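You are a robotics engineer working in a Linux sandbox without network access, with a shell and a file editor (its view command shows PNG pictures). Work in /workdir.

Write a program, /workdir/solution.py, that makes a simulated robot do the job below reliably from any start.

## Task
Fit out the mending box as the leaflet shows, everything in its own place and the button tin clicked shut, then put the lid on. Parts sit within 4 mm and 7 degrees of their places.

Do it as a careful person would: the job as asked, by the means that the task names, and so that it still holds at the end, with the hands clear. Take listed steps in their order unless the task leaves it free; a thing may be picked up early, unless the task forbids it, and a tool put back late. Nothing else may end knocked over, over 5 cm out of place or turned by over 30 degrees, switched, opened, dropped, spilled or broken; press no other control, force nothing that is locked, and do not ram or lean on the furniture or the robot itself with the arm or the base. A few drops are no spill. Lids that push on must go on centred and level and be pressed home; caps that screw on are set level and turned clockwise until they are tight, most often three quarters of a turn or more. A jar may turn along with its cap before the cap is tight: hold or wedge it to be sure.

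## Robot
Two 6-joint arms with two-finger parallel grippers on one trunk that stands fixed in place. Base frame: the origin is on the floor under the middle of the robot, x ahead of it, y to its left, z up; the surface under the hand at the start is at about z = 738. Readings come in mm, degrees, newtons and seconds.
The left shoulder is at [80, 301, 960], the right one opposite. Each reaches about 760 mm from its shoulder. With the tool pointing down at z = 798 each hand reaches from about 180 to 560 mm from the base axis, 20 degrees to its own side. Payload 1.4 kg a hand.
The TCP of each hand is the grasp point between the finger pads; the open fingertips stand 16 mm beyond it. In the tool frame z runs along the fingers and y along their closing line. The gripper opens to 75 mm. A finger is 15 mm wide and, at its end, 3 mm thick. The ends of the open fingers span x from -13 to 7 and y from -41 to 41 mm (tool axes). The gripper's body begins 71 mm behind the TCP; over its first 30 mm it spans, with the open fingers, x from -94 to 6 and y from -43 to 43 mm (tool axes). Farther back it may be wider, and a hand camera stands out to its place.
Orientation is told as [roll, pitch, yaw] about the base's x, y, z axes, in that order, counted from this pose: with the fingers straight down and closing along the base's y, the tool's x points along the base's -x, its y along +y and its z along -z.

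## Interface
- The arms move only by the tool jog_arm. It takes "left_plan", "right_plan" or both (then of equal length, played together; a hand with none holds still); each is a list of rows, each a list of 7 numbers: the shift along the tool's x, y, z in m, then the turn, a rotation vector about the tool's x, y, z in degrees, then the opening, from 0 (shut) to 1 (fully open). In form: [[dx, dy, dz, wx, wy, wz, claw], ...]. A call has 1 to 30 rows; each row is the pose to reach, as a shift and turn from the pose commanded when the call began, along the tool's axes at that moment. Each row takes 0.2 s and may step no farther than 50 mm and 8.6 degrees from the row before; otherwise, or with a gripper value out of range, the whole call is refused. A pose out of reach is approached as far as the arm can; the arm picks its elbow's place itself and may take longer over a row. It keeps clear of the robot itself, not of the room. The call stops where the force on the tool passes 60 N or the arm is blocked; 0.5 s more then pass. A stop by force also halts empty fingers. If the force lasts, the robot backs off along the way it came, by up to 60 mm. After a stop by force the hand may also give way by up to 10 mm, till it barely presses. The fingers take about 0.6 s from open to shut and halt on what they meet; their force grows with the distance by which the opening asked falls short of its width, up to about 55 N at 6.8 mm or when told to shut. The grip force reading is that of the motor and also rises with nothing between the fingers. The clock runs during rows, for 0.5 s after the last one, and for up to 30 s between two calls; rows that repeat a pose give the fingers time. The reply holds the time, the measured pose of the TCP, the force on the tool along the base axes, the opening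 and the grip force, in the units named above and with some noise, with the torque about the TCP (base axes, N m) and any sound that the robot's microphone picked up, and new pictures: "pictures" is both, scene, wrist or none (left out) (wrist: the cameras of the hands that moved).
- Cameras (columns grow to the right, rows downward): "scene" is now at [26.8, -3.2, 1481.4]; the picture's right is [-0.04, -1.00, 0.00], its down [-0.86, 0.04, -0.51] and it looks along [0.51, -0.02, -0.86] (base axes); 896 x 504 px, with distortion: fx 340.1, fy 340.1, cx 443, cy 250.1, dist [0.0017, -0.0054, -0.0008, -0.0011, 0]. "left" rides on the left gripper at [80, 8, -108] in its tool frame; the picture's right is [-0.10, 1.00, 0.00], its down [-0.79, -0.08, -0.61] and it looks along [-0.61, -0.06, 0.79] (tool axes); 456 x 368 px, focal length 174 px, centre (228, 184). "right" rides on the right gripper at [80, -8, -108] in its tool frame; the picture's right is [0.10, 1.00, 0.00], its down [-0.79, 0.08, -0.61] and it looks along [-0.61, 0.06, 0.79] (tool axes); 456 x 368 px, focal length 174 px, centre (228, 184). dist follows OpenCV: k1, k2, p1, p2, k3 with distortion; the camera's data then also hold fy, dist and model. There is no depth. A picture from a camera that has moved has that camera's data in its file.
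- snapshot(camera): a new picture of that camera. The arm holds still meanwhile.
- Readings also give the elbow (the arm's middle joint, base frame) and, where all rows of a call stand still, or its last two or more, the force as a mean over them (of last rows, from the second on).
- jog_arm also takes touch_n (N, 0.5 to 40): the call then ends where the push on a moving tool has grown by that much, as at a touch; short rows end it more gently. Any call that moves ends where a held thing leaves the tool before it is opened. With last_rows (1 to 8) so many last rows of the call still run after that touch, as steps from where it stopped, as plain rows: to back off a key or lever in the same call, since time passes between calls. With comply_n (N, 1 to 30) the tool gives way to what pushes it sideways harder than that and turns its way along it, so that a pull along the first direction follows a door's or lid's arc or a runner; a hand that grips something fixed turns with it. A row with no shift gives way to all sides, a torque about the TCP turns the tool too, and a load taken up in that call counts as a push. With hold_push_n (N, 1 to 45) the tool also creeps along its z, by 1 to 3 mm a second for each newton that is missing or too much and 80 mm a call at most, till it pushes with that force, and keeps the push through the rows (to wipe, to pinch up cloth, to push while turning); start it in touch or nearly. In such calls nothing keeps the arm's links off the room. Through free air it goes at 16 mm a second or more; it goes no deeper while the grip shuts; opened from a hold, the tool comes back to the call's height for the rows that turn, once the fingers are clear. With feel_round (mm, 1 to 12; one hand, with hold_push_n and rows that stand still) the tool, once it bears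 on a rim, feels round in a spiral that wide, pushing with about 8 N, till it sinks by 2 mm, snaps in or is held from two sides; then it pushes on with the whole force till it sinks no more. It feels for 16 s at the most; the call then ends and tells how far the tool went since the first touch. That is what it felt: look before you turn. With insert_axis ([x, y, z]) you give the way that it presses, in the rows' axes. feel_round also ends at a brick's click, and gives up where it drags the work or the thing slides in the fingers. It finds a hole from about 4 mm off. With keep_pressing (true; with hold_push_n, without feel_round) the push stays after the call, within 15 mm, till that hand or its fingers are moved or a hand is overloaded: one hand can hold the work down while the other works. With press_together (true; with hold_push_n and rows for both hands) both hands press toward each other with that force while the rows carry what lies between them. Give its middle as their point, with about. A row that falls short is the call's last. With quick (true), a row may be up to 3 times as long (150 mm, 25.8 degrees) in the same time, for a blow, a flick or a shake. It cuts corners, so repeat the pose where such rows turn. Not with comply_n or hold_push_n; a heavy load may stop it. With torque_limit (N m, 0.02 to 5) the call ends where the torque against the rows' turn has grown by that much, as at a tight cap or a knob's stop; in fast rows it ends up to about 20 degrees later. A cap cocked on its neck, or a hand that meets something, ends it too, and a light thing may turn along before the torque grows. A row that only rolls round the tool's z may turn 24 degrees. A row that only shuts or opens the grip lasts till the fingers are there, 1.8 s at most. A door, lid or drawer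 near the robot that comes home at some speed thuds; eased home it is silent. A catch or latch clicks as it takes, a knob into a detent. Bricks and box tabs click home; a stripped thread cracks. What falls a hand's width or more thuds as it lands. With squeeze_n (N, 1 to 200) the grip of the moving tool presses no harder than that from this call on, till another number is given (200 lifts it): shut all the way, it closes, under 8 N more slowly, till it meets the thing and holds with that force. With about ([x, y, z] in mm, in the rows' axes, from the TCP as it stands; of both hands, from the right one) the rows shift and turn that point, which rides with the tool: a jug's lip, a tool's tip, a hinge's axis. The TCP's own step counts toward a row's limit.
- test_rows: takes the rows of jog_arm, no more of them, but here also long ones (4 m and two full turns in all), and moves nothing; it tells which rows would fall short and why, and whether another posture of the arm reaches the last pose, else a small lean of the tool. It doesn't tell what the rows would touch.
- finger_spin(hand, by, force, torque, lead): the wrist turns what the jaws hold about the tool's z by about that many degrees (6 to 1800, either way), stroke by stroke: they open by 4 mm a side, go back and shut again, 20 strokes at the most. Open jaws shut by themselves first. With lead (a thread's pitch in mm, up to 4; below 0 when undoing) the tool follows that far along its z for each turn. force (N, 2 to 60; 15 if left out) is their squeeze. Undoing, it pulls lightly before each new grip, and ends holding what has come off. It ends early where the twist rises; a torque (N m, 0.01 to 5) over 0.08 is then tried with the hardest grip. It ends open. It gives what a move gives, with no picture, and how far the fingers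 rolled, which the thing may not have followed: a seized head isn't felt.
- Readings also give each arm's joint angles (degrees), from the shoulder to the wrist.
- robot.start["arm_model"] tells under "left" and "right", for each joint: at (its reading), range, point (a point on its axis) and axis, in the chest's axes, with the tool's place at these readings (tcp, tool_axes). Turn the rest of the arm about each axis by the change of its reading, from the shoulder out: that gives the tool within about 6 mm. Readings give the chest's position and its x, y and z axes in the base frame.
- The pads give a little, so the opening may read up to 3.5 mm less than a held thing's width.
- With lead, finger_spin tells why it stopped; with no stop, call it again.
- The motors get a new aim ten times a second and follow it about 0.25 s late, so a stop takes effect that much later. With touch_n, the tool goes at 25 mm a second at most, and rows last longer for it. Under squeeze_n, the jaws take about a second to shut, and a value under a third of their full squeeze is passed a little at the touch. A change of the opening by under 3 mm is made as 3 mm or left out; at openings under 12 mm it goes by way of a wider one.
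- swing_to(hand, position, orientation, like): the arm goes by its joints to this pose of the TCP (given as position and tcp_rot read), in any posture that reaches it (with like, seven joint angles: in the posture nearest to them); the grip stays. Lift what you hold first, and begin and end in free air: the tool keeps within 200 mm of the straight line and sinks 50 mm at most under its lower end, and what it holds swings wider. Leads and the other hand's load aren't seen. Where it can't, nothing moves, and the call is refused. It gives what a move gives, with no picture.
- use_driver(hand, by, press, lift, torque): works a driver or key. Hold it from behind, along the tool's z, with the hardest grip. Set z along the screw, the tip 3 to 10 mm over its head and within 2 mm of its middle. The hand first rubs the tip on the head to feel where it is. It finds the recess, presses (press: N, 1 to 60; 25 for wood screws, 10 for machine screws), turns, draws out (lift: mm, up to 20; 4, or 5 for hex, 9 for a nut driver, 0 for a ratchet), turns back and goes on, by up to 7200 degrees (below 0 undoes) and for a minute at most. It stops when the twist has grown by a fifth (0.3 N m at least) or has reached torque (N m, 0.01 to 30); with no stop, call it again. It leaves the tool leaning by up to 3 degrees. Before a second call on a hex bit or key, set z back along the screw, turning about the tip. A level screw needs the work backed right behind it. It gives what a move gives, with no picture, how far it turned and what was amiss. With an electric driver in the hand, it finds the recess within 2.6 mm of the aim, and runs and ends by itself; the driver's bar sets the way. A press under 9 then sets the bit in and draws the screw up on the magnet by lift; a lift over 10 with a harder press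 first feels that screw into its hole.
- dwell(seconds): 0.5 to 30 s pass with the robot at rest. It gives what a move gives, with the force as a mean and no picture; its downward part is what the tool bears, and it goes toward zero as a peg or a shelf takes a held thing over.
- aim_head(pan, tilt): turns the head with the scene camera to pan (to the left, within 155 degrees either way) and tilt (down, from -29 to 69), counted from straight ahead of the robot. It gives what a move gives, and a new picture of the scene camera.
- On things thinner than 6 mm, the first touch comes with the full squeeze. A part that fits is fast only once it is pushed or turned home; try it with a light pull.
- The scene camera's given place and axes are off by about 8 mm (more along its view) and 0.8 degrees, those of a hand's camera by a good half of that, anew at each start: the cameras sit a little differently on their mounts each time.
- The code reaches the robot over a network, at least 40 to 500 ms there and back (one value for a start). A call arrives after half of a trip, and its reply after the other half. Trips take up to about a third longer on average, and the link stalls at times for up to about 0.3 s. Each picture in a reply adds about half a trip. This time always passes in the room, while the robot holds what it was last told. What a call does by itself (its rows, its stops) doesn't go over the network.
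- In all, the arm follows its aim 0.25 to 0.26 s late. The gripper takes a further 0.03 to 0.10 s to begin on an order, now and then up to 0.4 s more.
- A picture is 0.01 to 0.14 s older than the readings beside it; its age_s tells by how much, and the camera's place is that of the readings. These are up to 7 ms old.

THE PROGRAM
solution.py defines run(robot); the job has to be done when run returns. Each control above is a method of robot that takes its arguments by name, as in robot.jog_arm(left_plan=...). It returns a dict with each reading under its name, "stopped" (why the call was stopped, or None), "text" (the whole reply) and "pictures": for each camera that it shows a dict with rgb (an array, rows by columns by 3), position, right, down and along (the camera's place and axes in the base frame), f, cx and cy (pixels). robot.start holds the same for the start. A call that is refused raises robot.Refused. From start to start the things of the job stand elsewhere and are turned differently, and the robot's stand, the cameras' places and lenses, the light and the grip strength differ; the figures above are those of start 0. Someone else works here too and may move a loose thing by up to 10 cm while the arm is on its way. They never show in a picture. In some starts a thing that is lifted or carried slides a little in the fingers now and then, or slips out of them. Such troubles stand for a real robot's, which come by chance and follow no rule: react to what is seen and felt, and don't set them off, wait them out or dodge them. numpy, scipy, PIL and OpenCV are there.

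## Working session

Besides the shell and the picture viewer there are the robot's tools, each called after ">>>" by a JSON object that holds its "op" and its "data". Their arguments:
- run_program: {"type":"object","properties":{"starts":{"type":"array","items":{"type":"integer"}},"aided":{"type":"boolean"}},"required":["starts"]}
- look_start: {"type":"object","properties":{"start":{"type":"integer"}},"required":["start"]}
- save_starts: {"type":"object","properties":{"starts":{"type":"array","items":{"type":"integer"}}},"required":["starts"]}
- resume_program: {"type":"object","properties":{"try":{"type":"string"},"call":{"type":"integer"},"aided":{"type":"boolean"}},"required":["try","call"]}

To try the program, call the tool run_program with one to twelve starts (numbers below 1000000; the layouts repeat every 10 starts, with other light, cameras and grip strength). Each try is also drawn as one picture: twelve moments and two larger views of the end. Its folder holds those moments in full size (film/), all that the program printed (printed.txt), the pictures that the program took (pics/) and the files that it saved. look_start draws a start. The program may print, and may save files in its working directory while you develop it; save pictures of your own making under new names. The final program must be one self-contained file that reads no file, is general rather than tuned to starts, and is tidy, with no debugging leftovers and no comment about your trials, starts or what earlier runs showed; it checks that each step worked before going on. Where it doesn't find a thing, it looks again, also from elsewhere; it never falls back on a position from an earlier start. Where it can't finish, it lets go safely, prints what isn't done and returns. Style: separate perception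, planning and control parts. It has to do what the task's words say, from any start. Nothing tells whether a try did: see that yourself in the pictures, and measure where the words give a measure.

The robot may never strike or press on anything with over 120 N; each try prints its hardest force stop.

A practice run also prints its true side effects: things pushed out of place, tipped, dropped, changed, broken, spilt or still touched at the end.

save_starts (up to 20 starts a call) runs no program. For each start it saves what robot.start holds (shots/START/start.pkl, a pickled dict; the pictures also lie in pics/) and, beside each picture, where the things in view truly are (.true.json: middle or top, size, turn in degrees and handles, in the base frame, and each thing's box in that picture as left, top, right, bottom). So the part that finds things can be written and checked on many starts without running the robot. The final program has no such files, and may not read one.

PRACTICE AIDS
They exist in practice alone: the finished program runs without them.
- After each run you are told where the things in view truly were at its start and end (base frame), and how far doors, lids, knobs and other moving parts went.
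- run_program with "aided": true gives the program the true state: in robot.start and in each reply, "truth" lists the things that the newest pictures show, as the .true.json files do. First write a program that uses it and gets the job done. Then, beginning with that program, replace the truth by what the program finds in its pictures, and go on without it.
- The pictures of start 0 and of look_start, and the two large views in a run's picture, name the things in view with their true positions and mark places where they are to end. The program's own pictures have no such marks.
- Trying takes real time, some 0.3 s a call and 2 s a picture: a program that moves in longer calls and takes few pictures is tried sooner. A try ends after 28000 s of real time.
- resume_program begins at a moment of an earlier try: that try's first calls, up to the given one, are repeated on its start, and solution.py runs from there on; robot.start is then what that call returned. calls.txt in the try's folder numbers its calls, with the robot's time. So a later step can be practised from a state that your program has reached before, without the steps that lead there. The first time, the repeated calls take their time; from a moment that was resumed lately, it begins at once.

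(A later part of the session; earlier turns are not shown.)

```bash
cd /workdir && wc -l src/*.py && cat src/g_control.py
```

```text
   343 src/a_geometry.py
   328 src/b_models.py
   201 src/c_vision.py
   232 src/c_vision2.py
   158 src/d_calibration.py
   596 src/e_world.py
   306 src/f_planning.py
   660 src/g_control.py
  2824 total


# ======================================================================================
# Control
# ======================================================================================

HOVER = 7.0
SWAYS = np.vstack([np.tile(1.8 * ring(7), (3, 1)), 0 * UP])
TAPS = np.vstack([np.zeros((2, 3)), 1.6 * ring(3), -2.6 * ring(3)])


class Mishap(Exception):
    """A step has not gone as planned."""


class Load:
    """A part in a hand; grip is the tool's pose in the part's frame and width the opening that it takes."""

    def __init__(self, side, part, grip, width):
        self.side, self.part, self.grip, self.width = side, part, grip, width


class Arms:
    """Moves the hands to true poses and takes their pictures."""

    def __init__(self, robot, world, planner):
        self.robot, self.world, self.planner, self.reply = robot, world, planner, robot.start
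        self.commanded = {side: tool_read(robot.start, side) for side in SIDES}
        self.opening = dict.fromkeys(SIDES, FULL_OPENING)
        self.load, self.clicked = None, False

    def tool(self, side):
        return self.world.calibration.true_tool(side, tool_read(self.reply, side))

    def tools(self):
        return {side: self.tool(side) for side in SIDES}

    def width(self, side):
        return self.reply[side + "_grip_width"]

    def jog(self, plans, **options):
        """Plays rows through the readings given for each hand; returns whether the call ended early."""
        for side, readings in plans.items():
            steps = [difference(inverse(self.commanded[side]) @ T, np.eye(4)) for T in readings]
            options[side + "_plan"] = [np.r_[step[:3] / 1000, step[3:], self.opening[side] / FULL_OPENING].tolist() for step in steps]
        self.reply = self.robot.jog_arm(**options)
        self.clicked |= any(sound in self.reply["text"] for sound in ("click", "snap"))
        ended = bool(self.reply["stopped"]) or "out of reach" in self.reply["text"] or "hold_push_n" in options
        if "left the tool" in self.reply["text"]:
            self.reply = self.robot.dwell(seconds=1.5)
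        for side, readings in plans.items():
            read = tool_read(self.reply, side)
            for T in (readings[:1] if ended else readings) + [read]:
                self.world.calibration.travelled(side, T)
            self.commanded[side] = read if ended else readings[-1]
        self.mind_load()
        return ended

    def mind_load(self):
        load = self.load
        if load:
            load.part.T = self.tool(load.side) @ inverse(load.grip)
            if self.width(load.side) < 0.4 * load.width:
                load.part.forget()
                self.load = None
                raise Mishap("it slipped out of the fingers")

    def follow(self, side, tools, step=30.0, **options):
        """Moves through true poses in rows of at most so many mm; returns whether it was stopped."""
        ahead = [reachable(side, self.world.calibration.reading_for(side, tool)) for tool in tools]
        while ahead:
            readings = []
            for last, T in zip([self.commanded[side]] + ahead, ahead):
                rows = int(np.ceil((np.linalg.norm(difference(T, last).reshape(2, 3), axis=1) / (step, 6.5)).max()))
                readings += [between(last, T, (k + 1) / rows) for k in range(rows)]
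            if readings and self.jog({side: readings[:24]}, **options):
                return True
            ahead = readings[24:]
        return False

    def slide(self, side, tool, step=12.0, **options):
        return self.follow(side, [tool], step, **options)

    def shortfall(self, side, tool):
        """By how many mm and degrees a true pose lies beyond what the arm can do."""
        reading = self.world.calibration.reading_for(side, tool)
        return length(difference(reachable(side, reading), reading))

    def lag(self, side):
        """How far a hand stands above where it is told to be."""
        return self.reply[side + "_position"][2] - self.commanded[side][2, 3]

    def lower(self, side, tool, force=2.5):
        """Moves down to a pose in short steps, until the hand bears on something; returns how far above the pose it has ended."""
        free, short = self.lag(side), self.tool(side)[2, 3] - tool[2, 3]
        height = short - free
        for _ in range(int(abs(short) / 4) + 6):
            height -= min(short, 5)
            self.slide(side, raised(tool, height))
            pressed, short = self.lag(side) - free, self.tool(side)[2, 3] - tool[2, 3]
            if pressed > (1 if self.reply[side + "_contact_force"][2] > force else force + 7):
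                self.slide(side, raised(tool, height + pressed - 1))
                break
            if short < 1 or self.reply["stopped"]:
                break
        return short

    def shimmy(self, side, tool, size=1.0):
        """Moves slowly to a near pose, swaying in small circles on the way."""
        start, goal = self.commanded[side], self.world.calibration.reading_for(side, tool)
        self.jog({side: [reachable(side, moved(between(start, goal, (k + 1) / len(SWAYS)), size * sway)) for k, sway in enumerate(SWAYS)]})

    def droop(self, side):
        """The shift and turn by which a load pulls a hand off its command; swaying first undoes the joints' friction."""
        self.jog({side: [reachable(side, moved(self.commanded[side], sway)) for sway in SWAYS]})
        return difference(tool_read(self.reply, side), self.commanded[side]).reshape(2, 3)

    def points(self, side):
        """Points on a hand and on what it holds, in the tool's frame."""
        points = hand_points(round(max(self.width(side), self.opening[side])))
        if self.load and self.load.side == side:
            points = np.vstack([points, self.load.part.at(inverse(self.load.grip)).outward(self.load.part.corners)])
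        return points

    def burden(self):
        """The weight that the loaded hand bears, and the level torque about the middle of its load."""
        side, part = self.load.side, self.load.part
        force = self.reply[side + "_contact_force"]
        return -force[2], (self.reply[side + "_torque"] - np.cross(part.centre - self.tool(side)[:3, 3], force) / 1000) * (1, 1, 0)

    def snagged(self):
        """Whether the hand bears more than its load can weigh, or bears it lopsidedly."""
        weight, torque = self.burden()
        return weight > (9.5 if self.load.part.reach > LARGE else 3.5) or length(torque) > 0.16

    def shed_tray(self, start):
        """Lets the weight of a tray draw it off the held lid, which fits it tightly and gives only slowly.

        The tray's heavy edge leans on the table just so much that the rest pulls evenly. The lid gives in the
        fingers too, so this ends once the hand has had to rise by a few mm.
        """
        side, part, (hanging, torque) = self.load.side, self.load.part, self.burden()
        axis, heights = unit(torque), [20.0]
        while part.patience > 0 and len(heights) < 28 and heights[-1] < min(heights[6:], default=np.inf) + 6:
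            seconds = 1 if len(heights) < 8 else 30
            self.slide(side, moved(start, heights[-1] * UP, 3 * axis))
            self.reply, part.patience = self.robot.dwell(seconds=seconds), part.patience - seconds
            weight, torque = self.burden()
            if weight < hanging - 4 and length(torque) < 0.12:
                break
            heights.append(np.clip(heights[-1] - 12 * torque @ axis, 8, 45))
        self.slide(side, raised(start, heights[-1] + 5))
        self.lower(side, start)

    def raise_load(self, height):
        """Raises the held part round the platform's edge. If its holder comes along, it is put back and worked loose, or else let go."""
        side, part, start = self.load.side, self.load.part, self.tool(self.load.side)
        way = [off_platform(raised(start, rise), self.points(side)) for rise in np.linspace(0, height, int(height / 9) + 2)[1:]]
        for sway in (1, 2, 3, None):
            self.follow(side, way[:7])
            if not self.snagged():
                return self.follow(side, way[7:])
            if part.reach > LARGE and not self.world.over_box(part):
                self.shed_tray(start)
                break
            self.slide(side, start, 6.0)
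            if sway:
                self.shimmy(side, way[:3][-1], sway)
        self.let_go()
        raise Mishap("it is stuck")

    def lift_load(self):
        """Raises the held part above all things."""
        self.raise_load(max(self.world.table + CEILING - self.load.part.foot, 10) + 4)

    def let_go(self):
        """Opens the fingers a little and lifts them clear."""
        load, self.load = self.load, None
        self.set_fingers(load.side, load.width + 0.7 * PLAY)
        self.slide(load.side, raised(self.tool(load.side), 55), 8.0)

    def travel(self, side, goal):
        """Goes over the things to a pose, after taking the other arm out of the way if need be."""
        points = self.points(side)
        poses, room = self.planner.path(side, self.tools(), goal, points)
        for azimuth in (0, 60):
            if room <= 18 and not (self.load and self.load.side != side):
                self.draw_in(other(side), azimuth)
                poses, room = self.planner.path(side, self.tools(), goal, points)
        if room < 0:
            raise Mishap("there is no clear way for the hand")
        if self.follow(side, poses[1:]):
            raise Mishap("the arm met something on its way")

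    def draw_in(self, side, azimuth):
        """Takes a hand high and near its shoulder, and at least so many degrees round to its own side."""
        joints, outward = joints_for(side, self.tool(side)), OUTWARD[side]
        for goal in drawn_in(side, joints[0], joints[5]), drawn_in(side, outward * max(outward * joints[0], azimuth), joints[5] / 2):
            self.follow(side, self.planner.path(side, self.tools(), goal, self.points(side))[0][1:], 45.0)

    def set_fingers(self, side, opening, squeeze=200):
        self.opening[side] = min(opening, FULL_OPENING)
        self.jog({side: [self.commanded[side]]}, squeeze_n=squeeze)

    def look(self, *sides):
        """Views of the hands' cameras, taken at one moment; the pause also shows where the hands come to rest."""
        self.jog({side: [self.commanded[side]] for side in sides}, pictures="wrist")
        for side in sides:
            self.commanded[side] = between(self.commanded[side], tool_read(self.reply, side), 0.4)
        return [self.world.view(self.reply, side) for side in sides]

    def overview(self):
        """Views of the whole table from the head, with the arms out of the way."""
        for side in SIDES:
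            self.draw_in(side, 88)
        return [self.world.view(self.robot.aim_head(pan=pan, tilt=56), "scene") for pan in (30, -15)]


class Job:
    """Puts the parts in, step by step, and sees to it that each has got to its place."""

    TRIES = 7

    def __init__(self, robot):
        self.world = World(robot.start)
        self.planner = Planner(self.world)
        self.arms = Arms(robot, self.world, self.planner)
        self.misfits = 0

    # ---- looking

    def look(self, *sides):
        """Views of the hands' cameras, set right by the box where they show it."""
        world, views = self.world, self.arms.look(*sides)
        for view in views:
            if world.overlooks_box(view):
                self.misfits = 0 if world.take_bearing(view) else self.misfits + 1
        if self.misfits >= 3:
            self.misfits = 0
            world.find_box_again(self.arms.overview())
            raise Mishap("the box was not where it had been")
        return [world.place_camera(view) for view in views]

    def go_to_see(self, body, sides=SIDES, eyes=(), margin=18.0, busy=()):
        """Takes the better placed of some hands to where it sees a body; returns that hand, or None."""
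        tools = self.arms.tools()
        _, tool, side = min(((*self.planner.viewpoint(side, tools, body, eyes, margin, busy), side) for side in sides), key=lambda o: o[0])
        if tool is None:
            return None
        self.arms.opening[side] = FULL_OPENING
        self.arms.travel(side, tool)
        return side

    def view_of(self, body, views=(), sides=SIDES):
        """A list with one more view of a body, unless no hand can get to see it."""
        side = self.go_to_see(body, sides, [view.eye for view in views])
        return [*views, *(self.look(side) if side else ())]

    def get_bearings(self):
        """Finds the box, learns the errors of arms and cameras from views of it, and then finds all else."""
        world, overview = self.world, self.arms.overview()
        if not world.find_box(overview):
            raise Mishap("the box was not found")
        world.balance_colours(overview)
        world.survey(overview)
        for side in SIDES[::-1]:
            views = []
            while len(views) < 7 and self.go_to_see(world.box, [side], [view.eye for view in views], 45 if len(views) < 3 else 20):
                views += self.arms.look(side)
                if len(views) == 3:
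                    world.calibration.mount_camera(side, views)
                for view in views if len(views) >= 3 else ():
                    view.registered or world.register(view, 7, 100)
            if sum(view.registered for view in views) < 3:
                raise Mishap(f"the {side} hand's camera does not make out the box")
            world.balance_colours([world.place_camera(view) for view in views])
        world.calibration.fix_frame()
        world.survey(overview)
        self.search_overview(overview)

    def search_overview(self, overview):
        for view in overview:
            self.world.search_for(self.world.unsure(), [view])

    def study(self, part):
        """Looks at a loose part from as many sides as it takes to know its pose; returns the views."""
        world, views = self.world, []
        for count in range(4):
            views = self.view_of(part, views, [nearer_side(part)])
            if not views or part.reach < TINY and count < 2:
                continue
            if part.reach < TINY:
                world.scrutinise(part, views)
                break
            found = world.review(part, world.steady(part, views))
            if part.T is None or part.parked:
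                break
            plain = part.certainty > SURE and abs(part.T[2, 2]) > 0.99
            if found and (abs(world.notch_side(part, views)) > 0.6 if part.notch else count >= min(int(part.failures) + (not plain), 2)):
                break
        return views

    def examine(self, part):
        """Looks closely at a loose part and its neighbours; returns the views, or none if the part is not there."""
< truncated lines 315-386 >
...  if shift < 8 and turn < 20 and planner.risk(part, tool, width) < 1.5 * risk + 3 and arms.shortfall(side, tool) < 3:
                return side, tool, width, stations
            planner.stretch_for(part)
        raise Mishap("it keeps moving")

    def straddle(self, part, side, grip, width, views):
        """Lowers the open fingers round a part, anew if they come down beside it; returns the pose in which to close them."""
        arms, tool = self.arms, part.T @ grip
        height = arms.tool(side)[2, 3] - tool[2, 3] - 14
        leeway = max(14 - min(length(point - grip[:3, 3]) for point, _, _ in part.pinches), 6)
        for _ in range(3):
            arms.slide(side, raised(tool, height))
            short = arms.lower(side, tool, 3)
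            between_fingers = inverse(arms.tool(side)) @ part.T
            self.confirm(part, side, views[-1:])
            planned = arms.tool(side) @ between_fingers
            part.T, (shift, turn) = part.likest(part.T, planned), part.gap(part.T, planned)
            if short <= leeway and shift < 8 and turn < 20:
                return raised(part.T @ grip, (short + 1) * (short > 2))
            arms.slide(side, raised(arms.tool(side), height - short))
            tool = part.T @ grip
            if not 3 < shift < 30 or turn > 20 or self.planner.risk(part, tool, width) > 4 * REGRIP:
                break
        raise Mishap("the fingers did not get round it")

    def take(self, part, side, tool, width, views):
        """Picks a part up with a planned grip, which is aimed anew once the fingers are round it."""
        arms, planned = self.arms, inverse(part.T) @ tool
        part.misgrips.append(tool)
        tool = self.straddle(part, side, planned, width, views)
        arms.lower(side, tool, 3)
        arms.set_fingers(side, 0, part.squeeze)
        if not width - 4.5 < arms.width(side) < width + 3 or arms.width(side) < 0.4:
            arms.set_fingers(side, arms.width(side) + PLAY + width * (arms.width(side) < width))
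            raise Mishap("the fingers did not close on it as they should")
        grip = inverse(part.T) @ arms.tool(side)
        centred = moved(grip, grip[:3, 1] * ((planned - grip)[:3, 3] @ grip[:3, 1]))
        arms.load = Load(side, part, centred, arms.width(side))
        part.origins, part.letdowns, part.misgrips = part.origins + [part.T], [], []
        part.seated = part.parked = arms.clicked = False
        arms.lift_load()

    def sight_load(self, watcher):
        """Finds how the held part sits in the fingers; returns by how many mm that differs from what was thought."""
        load = self.arms.load
        views = self.look(*filter(None, (watcher, load.side)))
        self.arms.mind_load()
        body = self.world.in_hand(load.part, self.arms.tool(load.side), views) or load.part
        shift, turn = load.part.gap(body.T, load.part.T)
        load.part.T, load.grip = body.T, inverse(body.T) @ self.arms.tool(load.side)
        return shift + np.radians(turn) * body.reach

    def watcher_for(self, station, *others):
        """Takes the free hand to where it sees the mouth of a holder differently from the carrying hand and others."""
        arms, load = self.arms, self.arms.load
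        eyes = [carry(arms.tool(side), self.world.calibration.mounts[side][:3, 3]) for side in (load.side, *filter(None, others))]
        busy = [arms.tool(load.side), self.aim(station.T, station.mouth + HOVER), self.aim(station.T, station.mouth / 2)]
        return self.go_to_see(load.part.at(raised(station.T, station.mouth + HOVER)), [other(load.side)], eyes, busy=busy)

    def bring(self, stations):
        """Carries the held part over the best of some stations; returns that one and the hand that watches."""
        arms, load, watcher = self.arms, self.arms.load, None
        for _ in range(3):
            cost, station, tool = self.planner.put(load.part, load.side, load.grip, load.width, stations)
            if cost > 6 * REGRIP and len(stations) == 1:
                stations = stations + self.planner.stopovers(load.part, stations[0])
                cost, station, tool = self.planner.put(load.part, load.side, load.grip, load.width, stations)
            if tool is None:
                raise Mishap("it cannot be put down as it is held")
            arms.travel(load.side, raised(tool, max(self.world.table + CEILING - load.part.at(station.T).foot, station.mouth + 15)))
            watcher = self.watcher_for(station) if station.mouth else None
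            if self.sight_load(watcher) < 8:
                break
        return station, watcher

    def aim(self, target, height):
        """The pose of the tool that has the held part so high over a target."""
        load = self.arms.load
        tool = raised(load.part.likest(target, load.part.T), height) @ load.grip
        if self.arms.shortfall(load.side, tool) > 4:
            raise Mishap("it has shifted in the fingers by more than the arm can make up for")
        return tool

    def dip(self, target, mouth, end):
        """Starts a divider into its slots: one end goes in first and finds the wall, which lines up the other."""
        load, along = self.arms.load, end * target[:3, 0]
        tilt = np.cross(UP, along) * np.degrees(5 / load.part.reach)
        self.arms.slide(load.side, self.aim(moved(target, -2.5 * along, tilt), mouth + HOVER))
        self.arms.shimmy(load.side, self.aim(moved(target, -2.5 * along, tilt), mouth - 1))
        self.arms.slide(load.side, self.aim(moved(target, 2 * along, tilt), mouth - 2))
        self.arms.shimmy(load.side, self.aim(moved(target, 2 * along, tilt / 2), mouth - 8))
        self.arms.slide(load.side, self.aim(target, mouth - 12))

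    def sink(self, target, mouth, droop):
        """Lowers the held part to a target and works it past what it meets; returns whether it is in.

        A round part that is well within its holder is left to slide the rest of the way, unless that has failed before.
        """
        arms, side, part = self.arms, self.arms.load.side, self.arms.load.part
        slack, large = 7 if part.clicks else 2, part.reach > LARGE
        short = arms.lower(side, moved(self.aim(target, -4), *-droop * (1, 1, 0))) - 4
        for force in (2.5, 5, 10):
            if (short > slack or large) if force < 5 else slack < short < mouth - 5:
                arms.shimmy(side, self.aim(target, short - 3), 1 + large)
                short = arms.lower(side, self.aim(target, -4), force) - 4
            if length((part.centre - part.at(target).centre)[:2]) > 4.5 + part.reach / 20:
                return False
            if part.turns == ROUND and part.failures < 2 and short < mouth / 3:
                return True
        return short < slack + 1.5

    def insert(self, station, seat, watcher):
        """Lines the held part up over its holder and lowers it in; while it meets the rim, it tries a little to the side."""
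        world, arms, side, part = self.world, self.arms, self.arms.load.side, self.arms.load.part
        droop = arms.droop(side) if part.reach > LARGE else np.zeros((2, 3))
        for attempt, offset in enumerate(TAPS):
            if attempt == 3:
                watcher = self.watcher_for(station, watcher) or watcher
            for _ in range(3):
                arms.slide(side, moved(self.aim(world.box.T @ seat, station.mouth + HOVER), *-droop))
                if self.sight_load(watcher) < 2:
                    break
            target = moved(world.box.T @ seat, offset * (1 + (part.reach > LARGE)))
            if part.paint == "ply":
                self.dip(target, station.mouth, (-1) ** attempt)
            if (part.paint != "ply" or self.sight_load(watcher) < 5) and self.sink(target, station.mouth, droop):
                return
            world.calibration.box_may_have_moved(0.5)
            rim = part.at(world.box.T @ seat).foot + station.mouth
            arms.raise_load(max(rim - part.foot, 0) + HOVER + part.reach / 6)
            self.sight_load(watcher)
        raise Mishap("it does not go into its holder")

    def set_down(self, target):
        self.arms.slide(self.arms.load.side, self.aim(target, 12))
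        self.arms.lower(self.arms.load.side, self.aim(target, -15))
        self.arms.let_go()

    def press_home(self, part):
        """Presses on the middle of a lid, harder and harder until it clicks."""
        arms = self.arms
        side, tool = self.planner.press(part)
        if tool is None:
            raise Mishap("no hand can press on it")
        arms.opening[side] = 0
        arms.travel(side, raised(tool, 15))
        for force in (30, 45):
            if not arms.clicked:
                arms.lower(side, raised(tool, -8))
                arms.jog({side: [arms.commanded[side]] * 15}, hold_push_n=force, insert_axis=(-tool[2, :3]).tolist())
                arms.jog({side: [arms.commanded[side]] * 10}, hold_push_n=1, insert_axis=(-tool[2, :3]).tolist())
                arms.slide(side, raised(tool, 5))
        arms.slide(side, raised(tool, 50))
        if part.clicks and not arms.clicked:
            raise Mishap("it did not click")

    def check(self, part, views=()):
        """Whether a part is seen in its place; it is looked at from more sides before it counts as out of it."""
        for _ in range(3):
            if views and self.world.check_seat(part, views[-2:]):
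                return True
            views = self.view_of(part.at(self.world.seat(part)), views)
        return bool(views) and self.world.check_seat(part, views[-2:])

    def secure(self, part, *sides):
        """Presses a lid home, and makes sure that a part that has been put in sits in its place."""
        if part.lid:
            self.press_home(part)
        if not self.check(part, self.look(*sides) if sides else ()):
            raise Mishap("it does not sit in its place")

    def move(self, part, views, aside):
        """Takes a part up once and puts it aside, or into its seat or, failing that, where it is better placed for it."""
        part.letdowns.append(part.centre)
        side, tool, width, stations = self.hover(part, aside, views)
        self.take(part, side, tool, width, views)
        station, watcher = self.bring(stations)
        if not station.mouth:
            self.set_down(station.T)
            return
        seat = inverse(self.world.box.T) @ station.T if station.onward else part.seat
        self.insert(station, seat, watcher)
        self.arms.let_go()
        self.world.calibration.box_may_have_moved(0.3)
        if station.onward:
            part.T, part.certainty, part.parked = self.world.box.T @ seat, 1.0, True
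        else:
            self.secure(part, *filter(None, (watcher, side)))

    def advance(self, part):
        """Moves a part, or one that is in its way. A lid that lies askew on the box comes off first, so that the box can be seen."""
        world, last = self.world, part is self.world.parts[-1]
        if last and not world.glazed() and not self.inspect():
            raise Mishap("the box is not ready for it")
        views = self.find(part)
        if world.at_seat(part) and not part.lid:
            part.seated = True
        elif world.at_seat(part) and (self.arms.clicked or not part.clicks):
            self.secure(part)
        elif culprit := world.intruder(part) or self.planner.hindrance(part):
            self.move(culprit, self.find(culprit), not twins(part, culprit))
        else:
            self.move(part, views, last and world.glazed())

    def recover(self):
        """Puts down what is held: on a free spot or, failing that, where it came from or on whatever is under it."""
        arms = self.arms
        for _ in range(2):
                if arms.load:
                    arms.lift_load()
                    self.set_down(self.bring(self.planner.dumps(arms.load.part))[0].T)
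            if load := arms.load:
                arms.travel(load.side, reachable(load.side, raised(load.part.origins[-1] @ load.grip, CEILING)))
            if load := arms.load:
                arms.lower(load.side, raised(arms.tool(load.side), self.world.table - load.part.foot))
                arms.let_go()

    # ---- the job as a whole

    def prepare(self):
        """Gets its bearings, from the beginning again if that fails; returns whether it has them."""
        for _ in range(3):
            try:
                self.get_bearings()
                return True
            except Exception as trouble:
                reason = str(trouble)
                self.world.start_afresh(self.arms.robot.start)
        print(f"Not done: nothing is put into the mending box ({reason}).")
        return False

    def attempt(self, part):
        """Goes on with a part until it is in or something goes wrong; each move counts as a small failure."""
        try:
            while not part.seated and part.failures < self.TRIES:
                part.failures += 0.25
                self.advance(part)
        except Exception as trouble:
            part.failures, part.trouble = part.failures + 0.75, str(trouble)
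            self.recover()

    def urgency(self, part):
        """Within a step, parts that are easy to get at come first, and of those the ones with the longest way."""
        if part.T is None:
            return int(part.failures), True, 0.0
        return int(part.failures), self.planner.difficulty(part) > 3 * REGRIP, -length(self.world.seat(part)[:3, 3] - part.centre)

    def next_part(self):
        """The part to go on with, if any; a lid waits until all before it is in."""
        complete = True
        for step in self.world.steps:
            pending = [part for part in step if not part.seated and part.failures < self.TRIES and (complete or not part.lid)]
            if pending:
                return min(pending, key=self.urgency)
            complete &= all(part.seated for part in step)
        return None

    def inspect(self):
        """Whether all parts are still seen in their places, before the box is closed."""
        views = self.view_of(self.world.box, self.view_of(self.world.box))
        return all([self.check(part, views) for part in self.world.parts[:-1] if part.paint != "tin"])

    def fit_out(self):
        while part := self.next_part():
            self.attempt(part)

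    def finish(self):
        """Takes the hands clear, and tells what is not done."""
        self.recover()
        for side in SIDES:
                self.arms.draw_in(side, 30)
        for part in self.world.parts:
            if not part.seated:
                print(f"Not done: the {part.name} is not in its place ({part.trouble}).")


def run(robot):
    job = Job(robot)
    if job.prepare():
        job.fit_out()
    job.finish()
```

```bash
cd /workdir && cat /tmp/x8.py && cat dev/hooks.py && cat dev/wrap.py && cat dev/build.py
```

```text
def _exp(s):
    a,w,pl=s.arms,s.world,s.planner;lid=w.parts[-1];lid.patience=int(open('/tmp/mode').read())
    for k in range(8):
        try:
            if not a.load:
                views=s.find(lid);side,tool,width,st=s.hover(lid,False,views);s.take(lid,side,tool,width,views)
            else: a.lift_load()
            a.look('right');LOG('EXP free');break
        except Mishap: LOG('EXP stuck')
        if lid.patience<=0 and k: break
    raise KeyboardInterrupt
Job.fit_out=_exp
def _sh(p):
    L=D.truth.get(_tn(p.name));e=min(length(p.centre-t['centre']) for t in L) if L and p.T is not None else 0
    return ''.join(x[:3].capitalize() for x in p.name.replace('needle ','').split())+f':{p.certainty*100:.0f}'+f'!{e:.0f}'*(e>7)
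_hook(World,'register',lambda s,r,v,*a,**k:f'{v.camera} agr {v.agreement:.2f} surprise {v.surprise:.1f} box {s.calibration["box"]} scale {s.box.scale:.3f}')
_hook(World,'review',lambda s,r,p,V:_ov('review',p,V,s) or f'{p.name} {r} {_st(p)}')
_hook(World,'search_for',lambda s,r,P,*a:' '.join(_sh(p) for p in P))
_hook(World,'notch_side',lambda s,r,p,V:f'{r:.2f}')
_hook(World,'survey',lambda s,r,V:str([(b.name,b.centre.round().tolist()) for b in s.fixed()+s.known()]))
_hook(World,'in_hand',lambda s,r,p,T,V:_ov('held',r or p,V,s) or (f'{p.name} agr {r.agreement:.2f} moved(tool) {(difference(r.T,p.T).reshape(2,3)@T[:3,:3]).ravel()} off seat {difference(p.likest(r.T,s.seat(p)),s.seat(p))} own-only {difference(s.fitted(p,p.T,V[-1:],HELD,T[:3,:3]).T,r.T) if len(V)>1 else 0} {_st(r).split("terr")[-1]}' if r else 'NONE'))
_hook(World,'check_seat',lambda s,r,p,V:_ov('seat',p,V,s) or f'{p.name} {r} '+('None' if p.T is None else f'off {difference(p.likest(p.T,s.seat(p)),s.seat(p))} {_st(p)}'))
_hook(World,'seen_through',lambda s,r,b,V:f'{r:.2f} agr {b.agreement:.2f}')
_hook(Planner,'pick',lambda s,r,p,*a:f'{p.name} cost {r[0]:.1f} {r[1]} {_tl(r[2])} width {r[3]} stations {len(r[4])}')
_hook(Planner,'put',lambda s,r,p,*a:f'cost {r[0]:.1f} {_tl(r[2])} '+(f'onward {r[1].onward:.1f} tilt {angle_between(r[1].T[:3,2],UP):.0f}' if r[1] else ''))
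_hook(Planner,'hindrance',lambda s,r,p:r and r.name)
_hook(Planner,'viewpoint',lambda s,r,side,*a:f'{side} cost {r[0]:.1f} {_tl(r[1])}')
_hook(Planner,'path',lambda s,r,side,*a:r[1]<=18 and f'{side} room {r[1]:.0f}')
_hook(Job,'sink',lambda s,r,T,*a:f'{r} {s.arms.load.part.centre-s.arms.load.part.at(T).centre}')
_hook(Arms,'snagged',lambda s,r:r and 'SNAGGED')
_hook(Arms,'burden',lambda s,r:r[0]>3.5 and f'{r[0]:.1f} {(r[1]*100).round()} z {s.tool(s.load.side)[2,3]:.1f} cmd {s.commanded[s.load.side][2,3]:.1f} '+str([(D.truth[k][0]['centre'],D.truth[k][0]['tilt']) for k in ('mending box lid','divider tray') if k in D.truth]))
_hook(Arms,'droop',lambda s,r,*a:f'{r.ravel()}')
_hook(Arms,'lower',lambda s,r,*a:f'{r:.1f}')
for _n in('hover','take','bring','insert','dip','set_down','press_home','check','find','recover','advance','inspect'): _hook(Job,_n,before=lambda s,*a,_n=_n:LOG('>',_n))
_hook(Job,'attempt',before=_ck)
_hook(World,'scrutinise',lambda s,r,p,V:_ov('review',p,V,s) or f'{p.name} {_st(p)}')


# ---------------- DEV WRAPPER ----------------
import os,sys,time,pickle,traceback,io
np.set_printoptions(suppress=True,linewidth=220,precision=1)
cv2.setNumThreads(1)
_G=globals()
class _P(pickle.Pickler):
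    def persistent_id(s,o):
        if isinstance(o,type) and _G.get(o.__name__) is o and o.__module__==Body.__module__: return o.__name__
        if o is PLATFORM: return 'PLATFORM'
class _U(pickle.Unpickler):
    def persistent_load(s,n): return _G[n]
class D: bad=0;n=0;log=None;depth=0;truth={};job=None;t0=time.time();pics=True;rt=0;fresh={}
def LOG(*a): print(f'{D.n:4d} {D.rt:5.0f}s '+' '*D.depth,*a,file=D.log,flush=True)
def _tn(n): return {'box lid':'mending box lid','box':'mending box'}.get(n,n.replace(' reel',' thread reel').rstrip(' 12'))
def _st(p):
    if p is None or p.T is None: return 'None'
    L=D.truth.get(_tn(p.name),[]);s=f'{p.centre.round(1)} tilt {angle_between(p.T[:3,2],UP):.0f} cert {p.certainty:.2f}'
    if L: s+=f" terr {min((p.centre-t['centre'] for t in L),key=length).round(1)}"+('' if D.fresh[_tn(p.name)]==D.n else '(old)')
    return s
def _pack(o):
    o=dict(o);o['pictures']={c:{**p,'rgb':cv2.imencode('.png',np.asarray(p['rgb']),[cv2.IMWRITE_PNG_COMPRESSION,1])[1]} for c,p in (o.get('pictures') or {}).items()};return o
def _unpack(o):
    o=dict(o);o['pictures']={c:{**p,'rgb':cv2.imdecode(p['rgb'],1)} for c,p in o['pictures'].items()};return o
def _seen(name,kw,o):
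    D.n+=1;D.rt=o['t'];T={}
    for t in o.get('truth') or []: T.setdefault(t['name'],[]).append(t);D.fresh[t['name']]=D.n
    D.truth.update(T)
    sides=[c for c in SIDES if c+'_plan' in kw];c=sides[-1] if sides else 'left'
    extra=[l for l in o['text'].split('\n') if not l.startswith(('t:','left_','right_','chest','head','left joints allow','right joints allow','pictures','truth')) and 'pics/' not in l]
    LOG('.',name[:3],''.join(x[0] for x in sides),len(kw.get(c+'_plan',[])),{k:(np.round(v,2).tolist() if isinstance(v,list) else v) for k,v in kw.items() if '_plan' not in k} or '',o[c+'_position'],'F',o[c+'_contact_force'],'w',o[c+'_grip_width'],' | '.join(extra).replace('the force on the tool changed by as much as was asked; the commanded pose now lies on the row\'s line, as far along as the tool got','touch')[:400])
class Rec:
    def __init__(s,r): s.r,s.start,s.Refused,s.f=r,r.start,r.Refused,open('rec.pkl','wb');pickle.dump((D.n,'start',{},_pack(r.start)),s.f)
    def __getattr__(s,name):
        def call(**kw):
            if os.path.exists('/workdir/STOP') or time.time()-D.t0>MAXT: raise KeyboardInterrupt
            o=getattr(s.r,name)(**kw);_seen(name,kw,o);pickle.dump((D.n,name,kw,_pack(o)),s.f);s.f.flush();return o
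        return call
def _ov(tag,body,views,world):
    if not D.pics or body is None or body.T is None or not views: return
    ims=[]
    for v in views[-3:]:
        c=v.project(body.centre).clip(0,v.size);r=float(np.clip(1.5*body.reach*v.f/length(body.centre-v.eye),30,190));s=150/r
        M=np.array([[s,0,150-c[0]*s],[0,s,150-c[1]*s]]);im=cv2.warpAffine(np.clip(v.rgb*1.15,0,255).astype(np.uint8),M,(300,300),flags=cv2.INTER_CUBIC)
        w=body.outward(body.edges(v.eye)[0]);w=w[v.sees(w,[body]+world.fixed()+world.known(body)+v.hands,.3)]
        for p in v.project(w): cv2.circle(im,tuple(np.int32((M@[*p,1])*16).tolist()),10,(0,255,255),-1,cv2.LINE_AA,4)
        ims.append(im)
    im=np.hstack(ims)[...,::-1].copy();cv2.putText(im,f'{D.n} {tag} {body.name}',(3,14),0,.5,(0,255,255),1)
    os.makedirs('ov',exist_ok=True);cv2.imwrite(f"ov/{D.n:04d}_{tag}_{body.name.replace(' ','_')}.jpg",im)
def _hook(cls,name,after=None,before=None):
    f=getattr(cls,name)
    def g(s,*a,**k):
        if before: before(s,*a,**k)
        t=time.process_time();D.depth+=1
        try: r=f(s,*a,**k)
        except Exception as e:
            if not hasattr(e,'told'):
                e.told=1;LOG('MISHAP',name,e);D.bad+=1
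                if not isinstance(e,Mishap): traceback.print_exc(file=D.log)
            raise
        finally: D.depth-=1
        m=after and after(s,r,*a,**k)
        if m: LOG(name,m,f'[{time.process_time()-t:.1f}s]')
        return r
    setattr(cls,name,g)
def _tl(T): return 'None' if T is None else f'{T[:3,3].round()} tilt {angle_between(T[:3,2],-UP):.0f}'
def _ck(s,part):
    r=s.arms.robot;s.arms.robot=None
    if D.pics:
        with open(f'ck{D.n}.pkl','wb') as f: _P(f).dump((D.n,s,D.truth,D.fresh))
    s.arms.robot=r;LOG('ATTEMPT',part.name,part.failures,f'real {time.time()-D.t0:.0f} cpu {time.process_time():.0f}')
    if os.path.exists('/workdir/STOP') or os.path.exists('STOP') or (STOP_AT or '#') in part.name or D.bad>=MAXBAD: raise KeyboardInterrupt
exec(open('/workdir/dev/hooks.py').read())
_run=run
def _load(path,robot):
    D.n,job,D.truth,D.fresh=_U(open(path,'rb')).load();job.arms.robot=robot;return job
def run(robot):
    D.log=open('log.txt','w');init=Job.__init__
    def keep(s,r):
        if RESUME: s.__dict__.update(_load(RESUME,r).__dict__);s.arms.reply=r.start;Job.get_bearings=lambda s:None;refresh(s)
        else: init(s,r)
        D.job=s
    Job.__init__=keep
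    Job.finish=(lambda f:lambda s:(f(s) if sum(not p.seated for p in s.world.parts)<8 else None))(Job.finish)
    try: _run(Rec(robot))
    except KeyboardInterrupt: print('stopped')
    except Exception: traceback.print_exc(file=D.log);print(traceback.format_exc()[-500:])
    LOG('END',[p.name for p in D.job.world.parts if not p.seated],f'real {time.time()-D.t0:.0f} cpu {time.process_time():.0f}')
def refresh(job):
    "take new models into a checkpoint"
    for p,q in zip(job.world.parts,sum(leaflet_steps(job.world.box.scale),[])):
        p.__dict__.update({k:v for k,v in q.__dict__.items() if k not in('T','certainty','seated','failures','last_seen','letdowns','origins','parked','misgrips','patience') or not hasattr(p,k)})
    job.planner.grips={}
    c=job.world.calibration
    c.stray=getattr(c,'stray',{})
"build.py final | build.py [stop=NAME] [resume=runs/x/ckN.pkl]"
import sys,glob,os
s=''.join(open(f).read() for f in sorted(glob.glob('/workdir/src/[a-z]_*.py')))
a=dict(x.split('=',1) for x in sys.argv[1:] if '=' in x)
if 'final' not in sys.argv:
    s=s.replace('import copy\n',"import os;os.environ['OMP_NUM_THREADS']=os.environ['OPENBLAS_NUM_THREADS']='1';import copy\n",1)
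    s+=f"\nMAXT={a.get('maxt',5000)};MAXBAD={a.get('bad',4)};STOP_AT={a.get('stop')!r};RESUME={a.get('resume') and os.path.abspath(a['resume'])!r}\n"+open('/workdir/dev/wrap.py').read().replace("exec(open('/workdir/dev/hooks.py').read())",open('/workdir/dev/hooks.py').read())
    if 'extra' in a: s+='\n'+open(a['extra']).read()
compile(s,'solution.py','exec');open('/workdir/solution.py','w').write(s);print(len(s.split('\n')),'lines')
```

```bash
cd /workdir && sed -n 312,390p src/g_control.py
```

```text
                world.review(neighbour, views)
        for count in range(len(views)):
            doubted = [neighbour for neighbour in world.unsure() if neighbour is not part and neighbour.reach < LARGE]
            world.search_for(doubted, views[:count + 1], round_about([place], part.reach + 90))
        if part.T is None:
            return []
        if part.notch and not part.parked and world.notch_side(part, views) < 0:
            part.T = part.T @ spin(180)
        return views

    def search(self, part, place):
        """Looks for the missing parts with a hand over a place, or with the head if there is no place."""
        world = self.world
        if place is None:
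            return self.search_overview(self.arms.overview())
        for view in self.view_of(part.at(part.standing(np.eye(4), (*place[:2], world.ground(place, part))))):
            world.search_for(world.unsure(), [view])

    def find(self, part):
        """Views that show a part where it now is. The longer it has to be searched for, the less is asked of a match."""
        places = [part.last_seen] * (part.last_seen is not None) + [None, *self.world.lookouts(), None]
        credit, part.examined, self.world.calibration.stray = 0.0, [], {}
        part.parked &= not part.letdowns
        for count in range(len(places) + 1):
            if part.T is not None:
                guess, views = part.centre, self.examine(part)
                part.examined.append(part.centre if views else guess)
                doubts = sum(length(part.examined[-1] - letdown) < 20 for letdown in part.letdowns)
                if views and part.certainty * 0.75 ** doubts > credit:
                    credit, match = part.certainty * 0.75 ** doubts, (part.T, part.certainty, views)
            if credit > np.interp(count, (0, 1, 6, 14), (0.8, 1, 1, 0)) * SURE or count == len(places):
                break
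            part.forget()
            self.search(part, places[count])
        part.examined = []
        if not credit:
            raise Mishap("it was not found")
        part.T, part.certainty, views = match
        self.planner.stretch_for(part)
        return views

    # ---- handling

    def confirm(self, part, side, views):
        """Fits a part anew with the view of the hand that is to take it. If that has let it down before, the fingers will tell."""
        before = part.T
        self.world.review(part, self.world.steady(part, views + self.look(side)))
        if part.T is None and len(part.letdowns) < 2:
            raise Mishap("it is no longer where it was")
        part.T = before if part.T is None else part.T

    def hover(self, part, aside, views):
        """Plans a grip and takes a hand over it, again if the view from there shows that the plan does not hold."""
        arms, planner = self.arms, self.planner
        for _ in range(3):
            cost, side, tool, width, stations = planner.pick(part, aside)
            if not np.isfinite(cost):
                raise Mishap("no hand can get it to its place")
            planned, risk = part.T, planner.risk(part, tool, width)
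            arms.opening[side] = planner.opening_for(part, tool, width)
            arms.travel(side, raised(tool, max(45, part.top + 40 - tool[2, 3])))
            self.confirm(part, side, views[-2:])
            tool = part.likest(part.T, planned) @ inverse(planned) @ tool
            shift, turn = part.gap(part.T, planned)
            if shift < 8 and turn < 20 and planner.risk(part, tool, width) < 1.5 * risk + 3 and arms.shortfall(side, tool) < 3:
                return side, tool, width, stations
            planner.stretch_for(part)
        raise Mishap("it keeps moving")

    def straddle(self, part, side, grip, width, views):
        """Lowers the open fingers round a part, anew if they come down beside it; returns the pose in which to close them."""
        arms, tool = self.arms, part.T @ grip
        height = arms.tool(side)[2, 3] - tool[2, 3] - 14
        leeway = max(14 - min(length(point - grip[:3, 3]) for point, _, _ in part.pinches), 6)
        for _ in range(3):
            arms.slide(side, raised(tool, height))
            short = arms.lower(side, tool, 3)
            between_fingers = inverse(arms.tool(side)) @ part.T
            self.confirm(part, side, views[-1:])
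```

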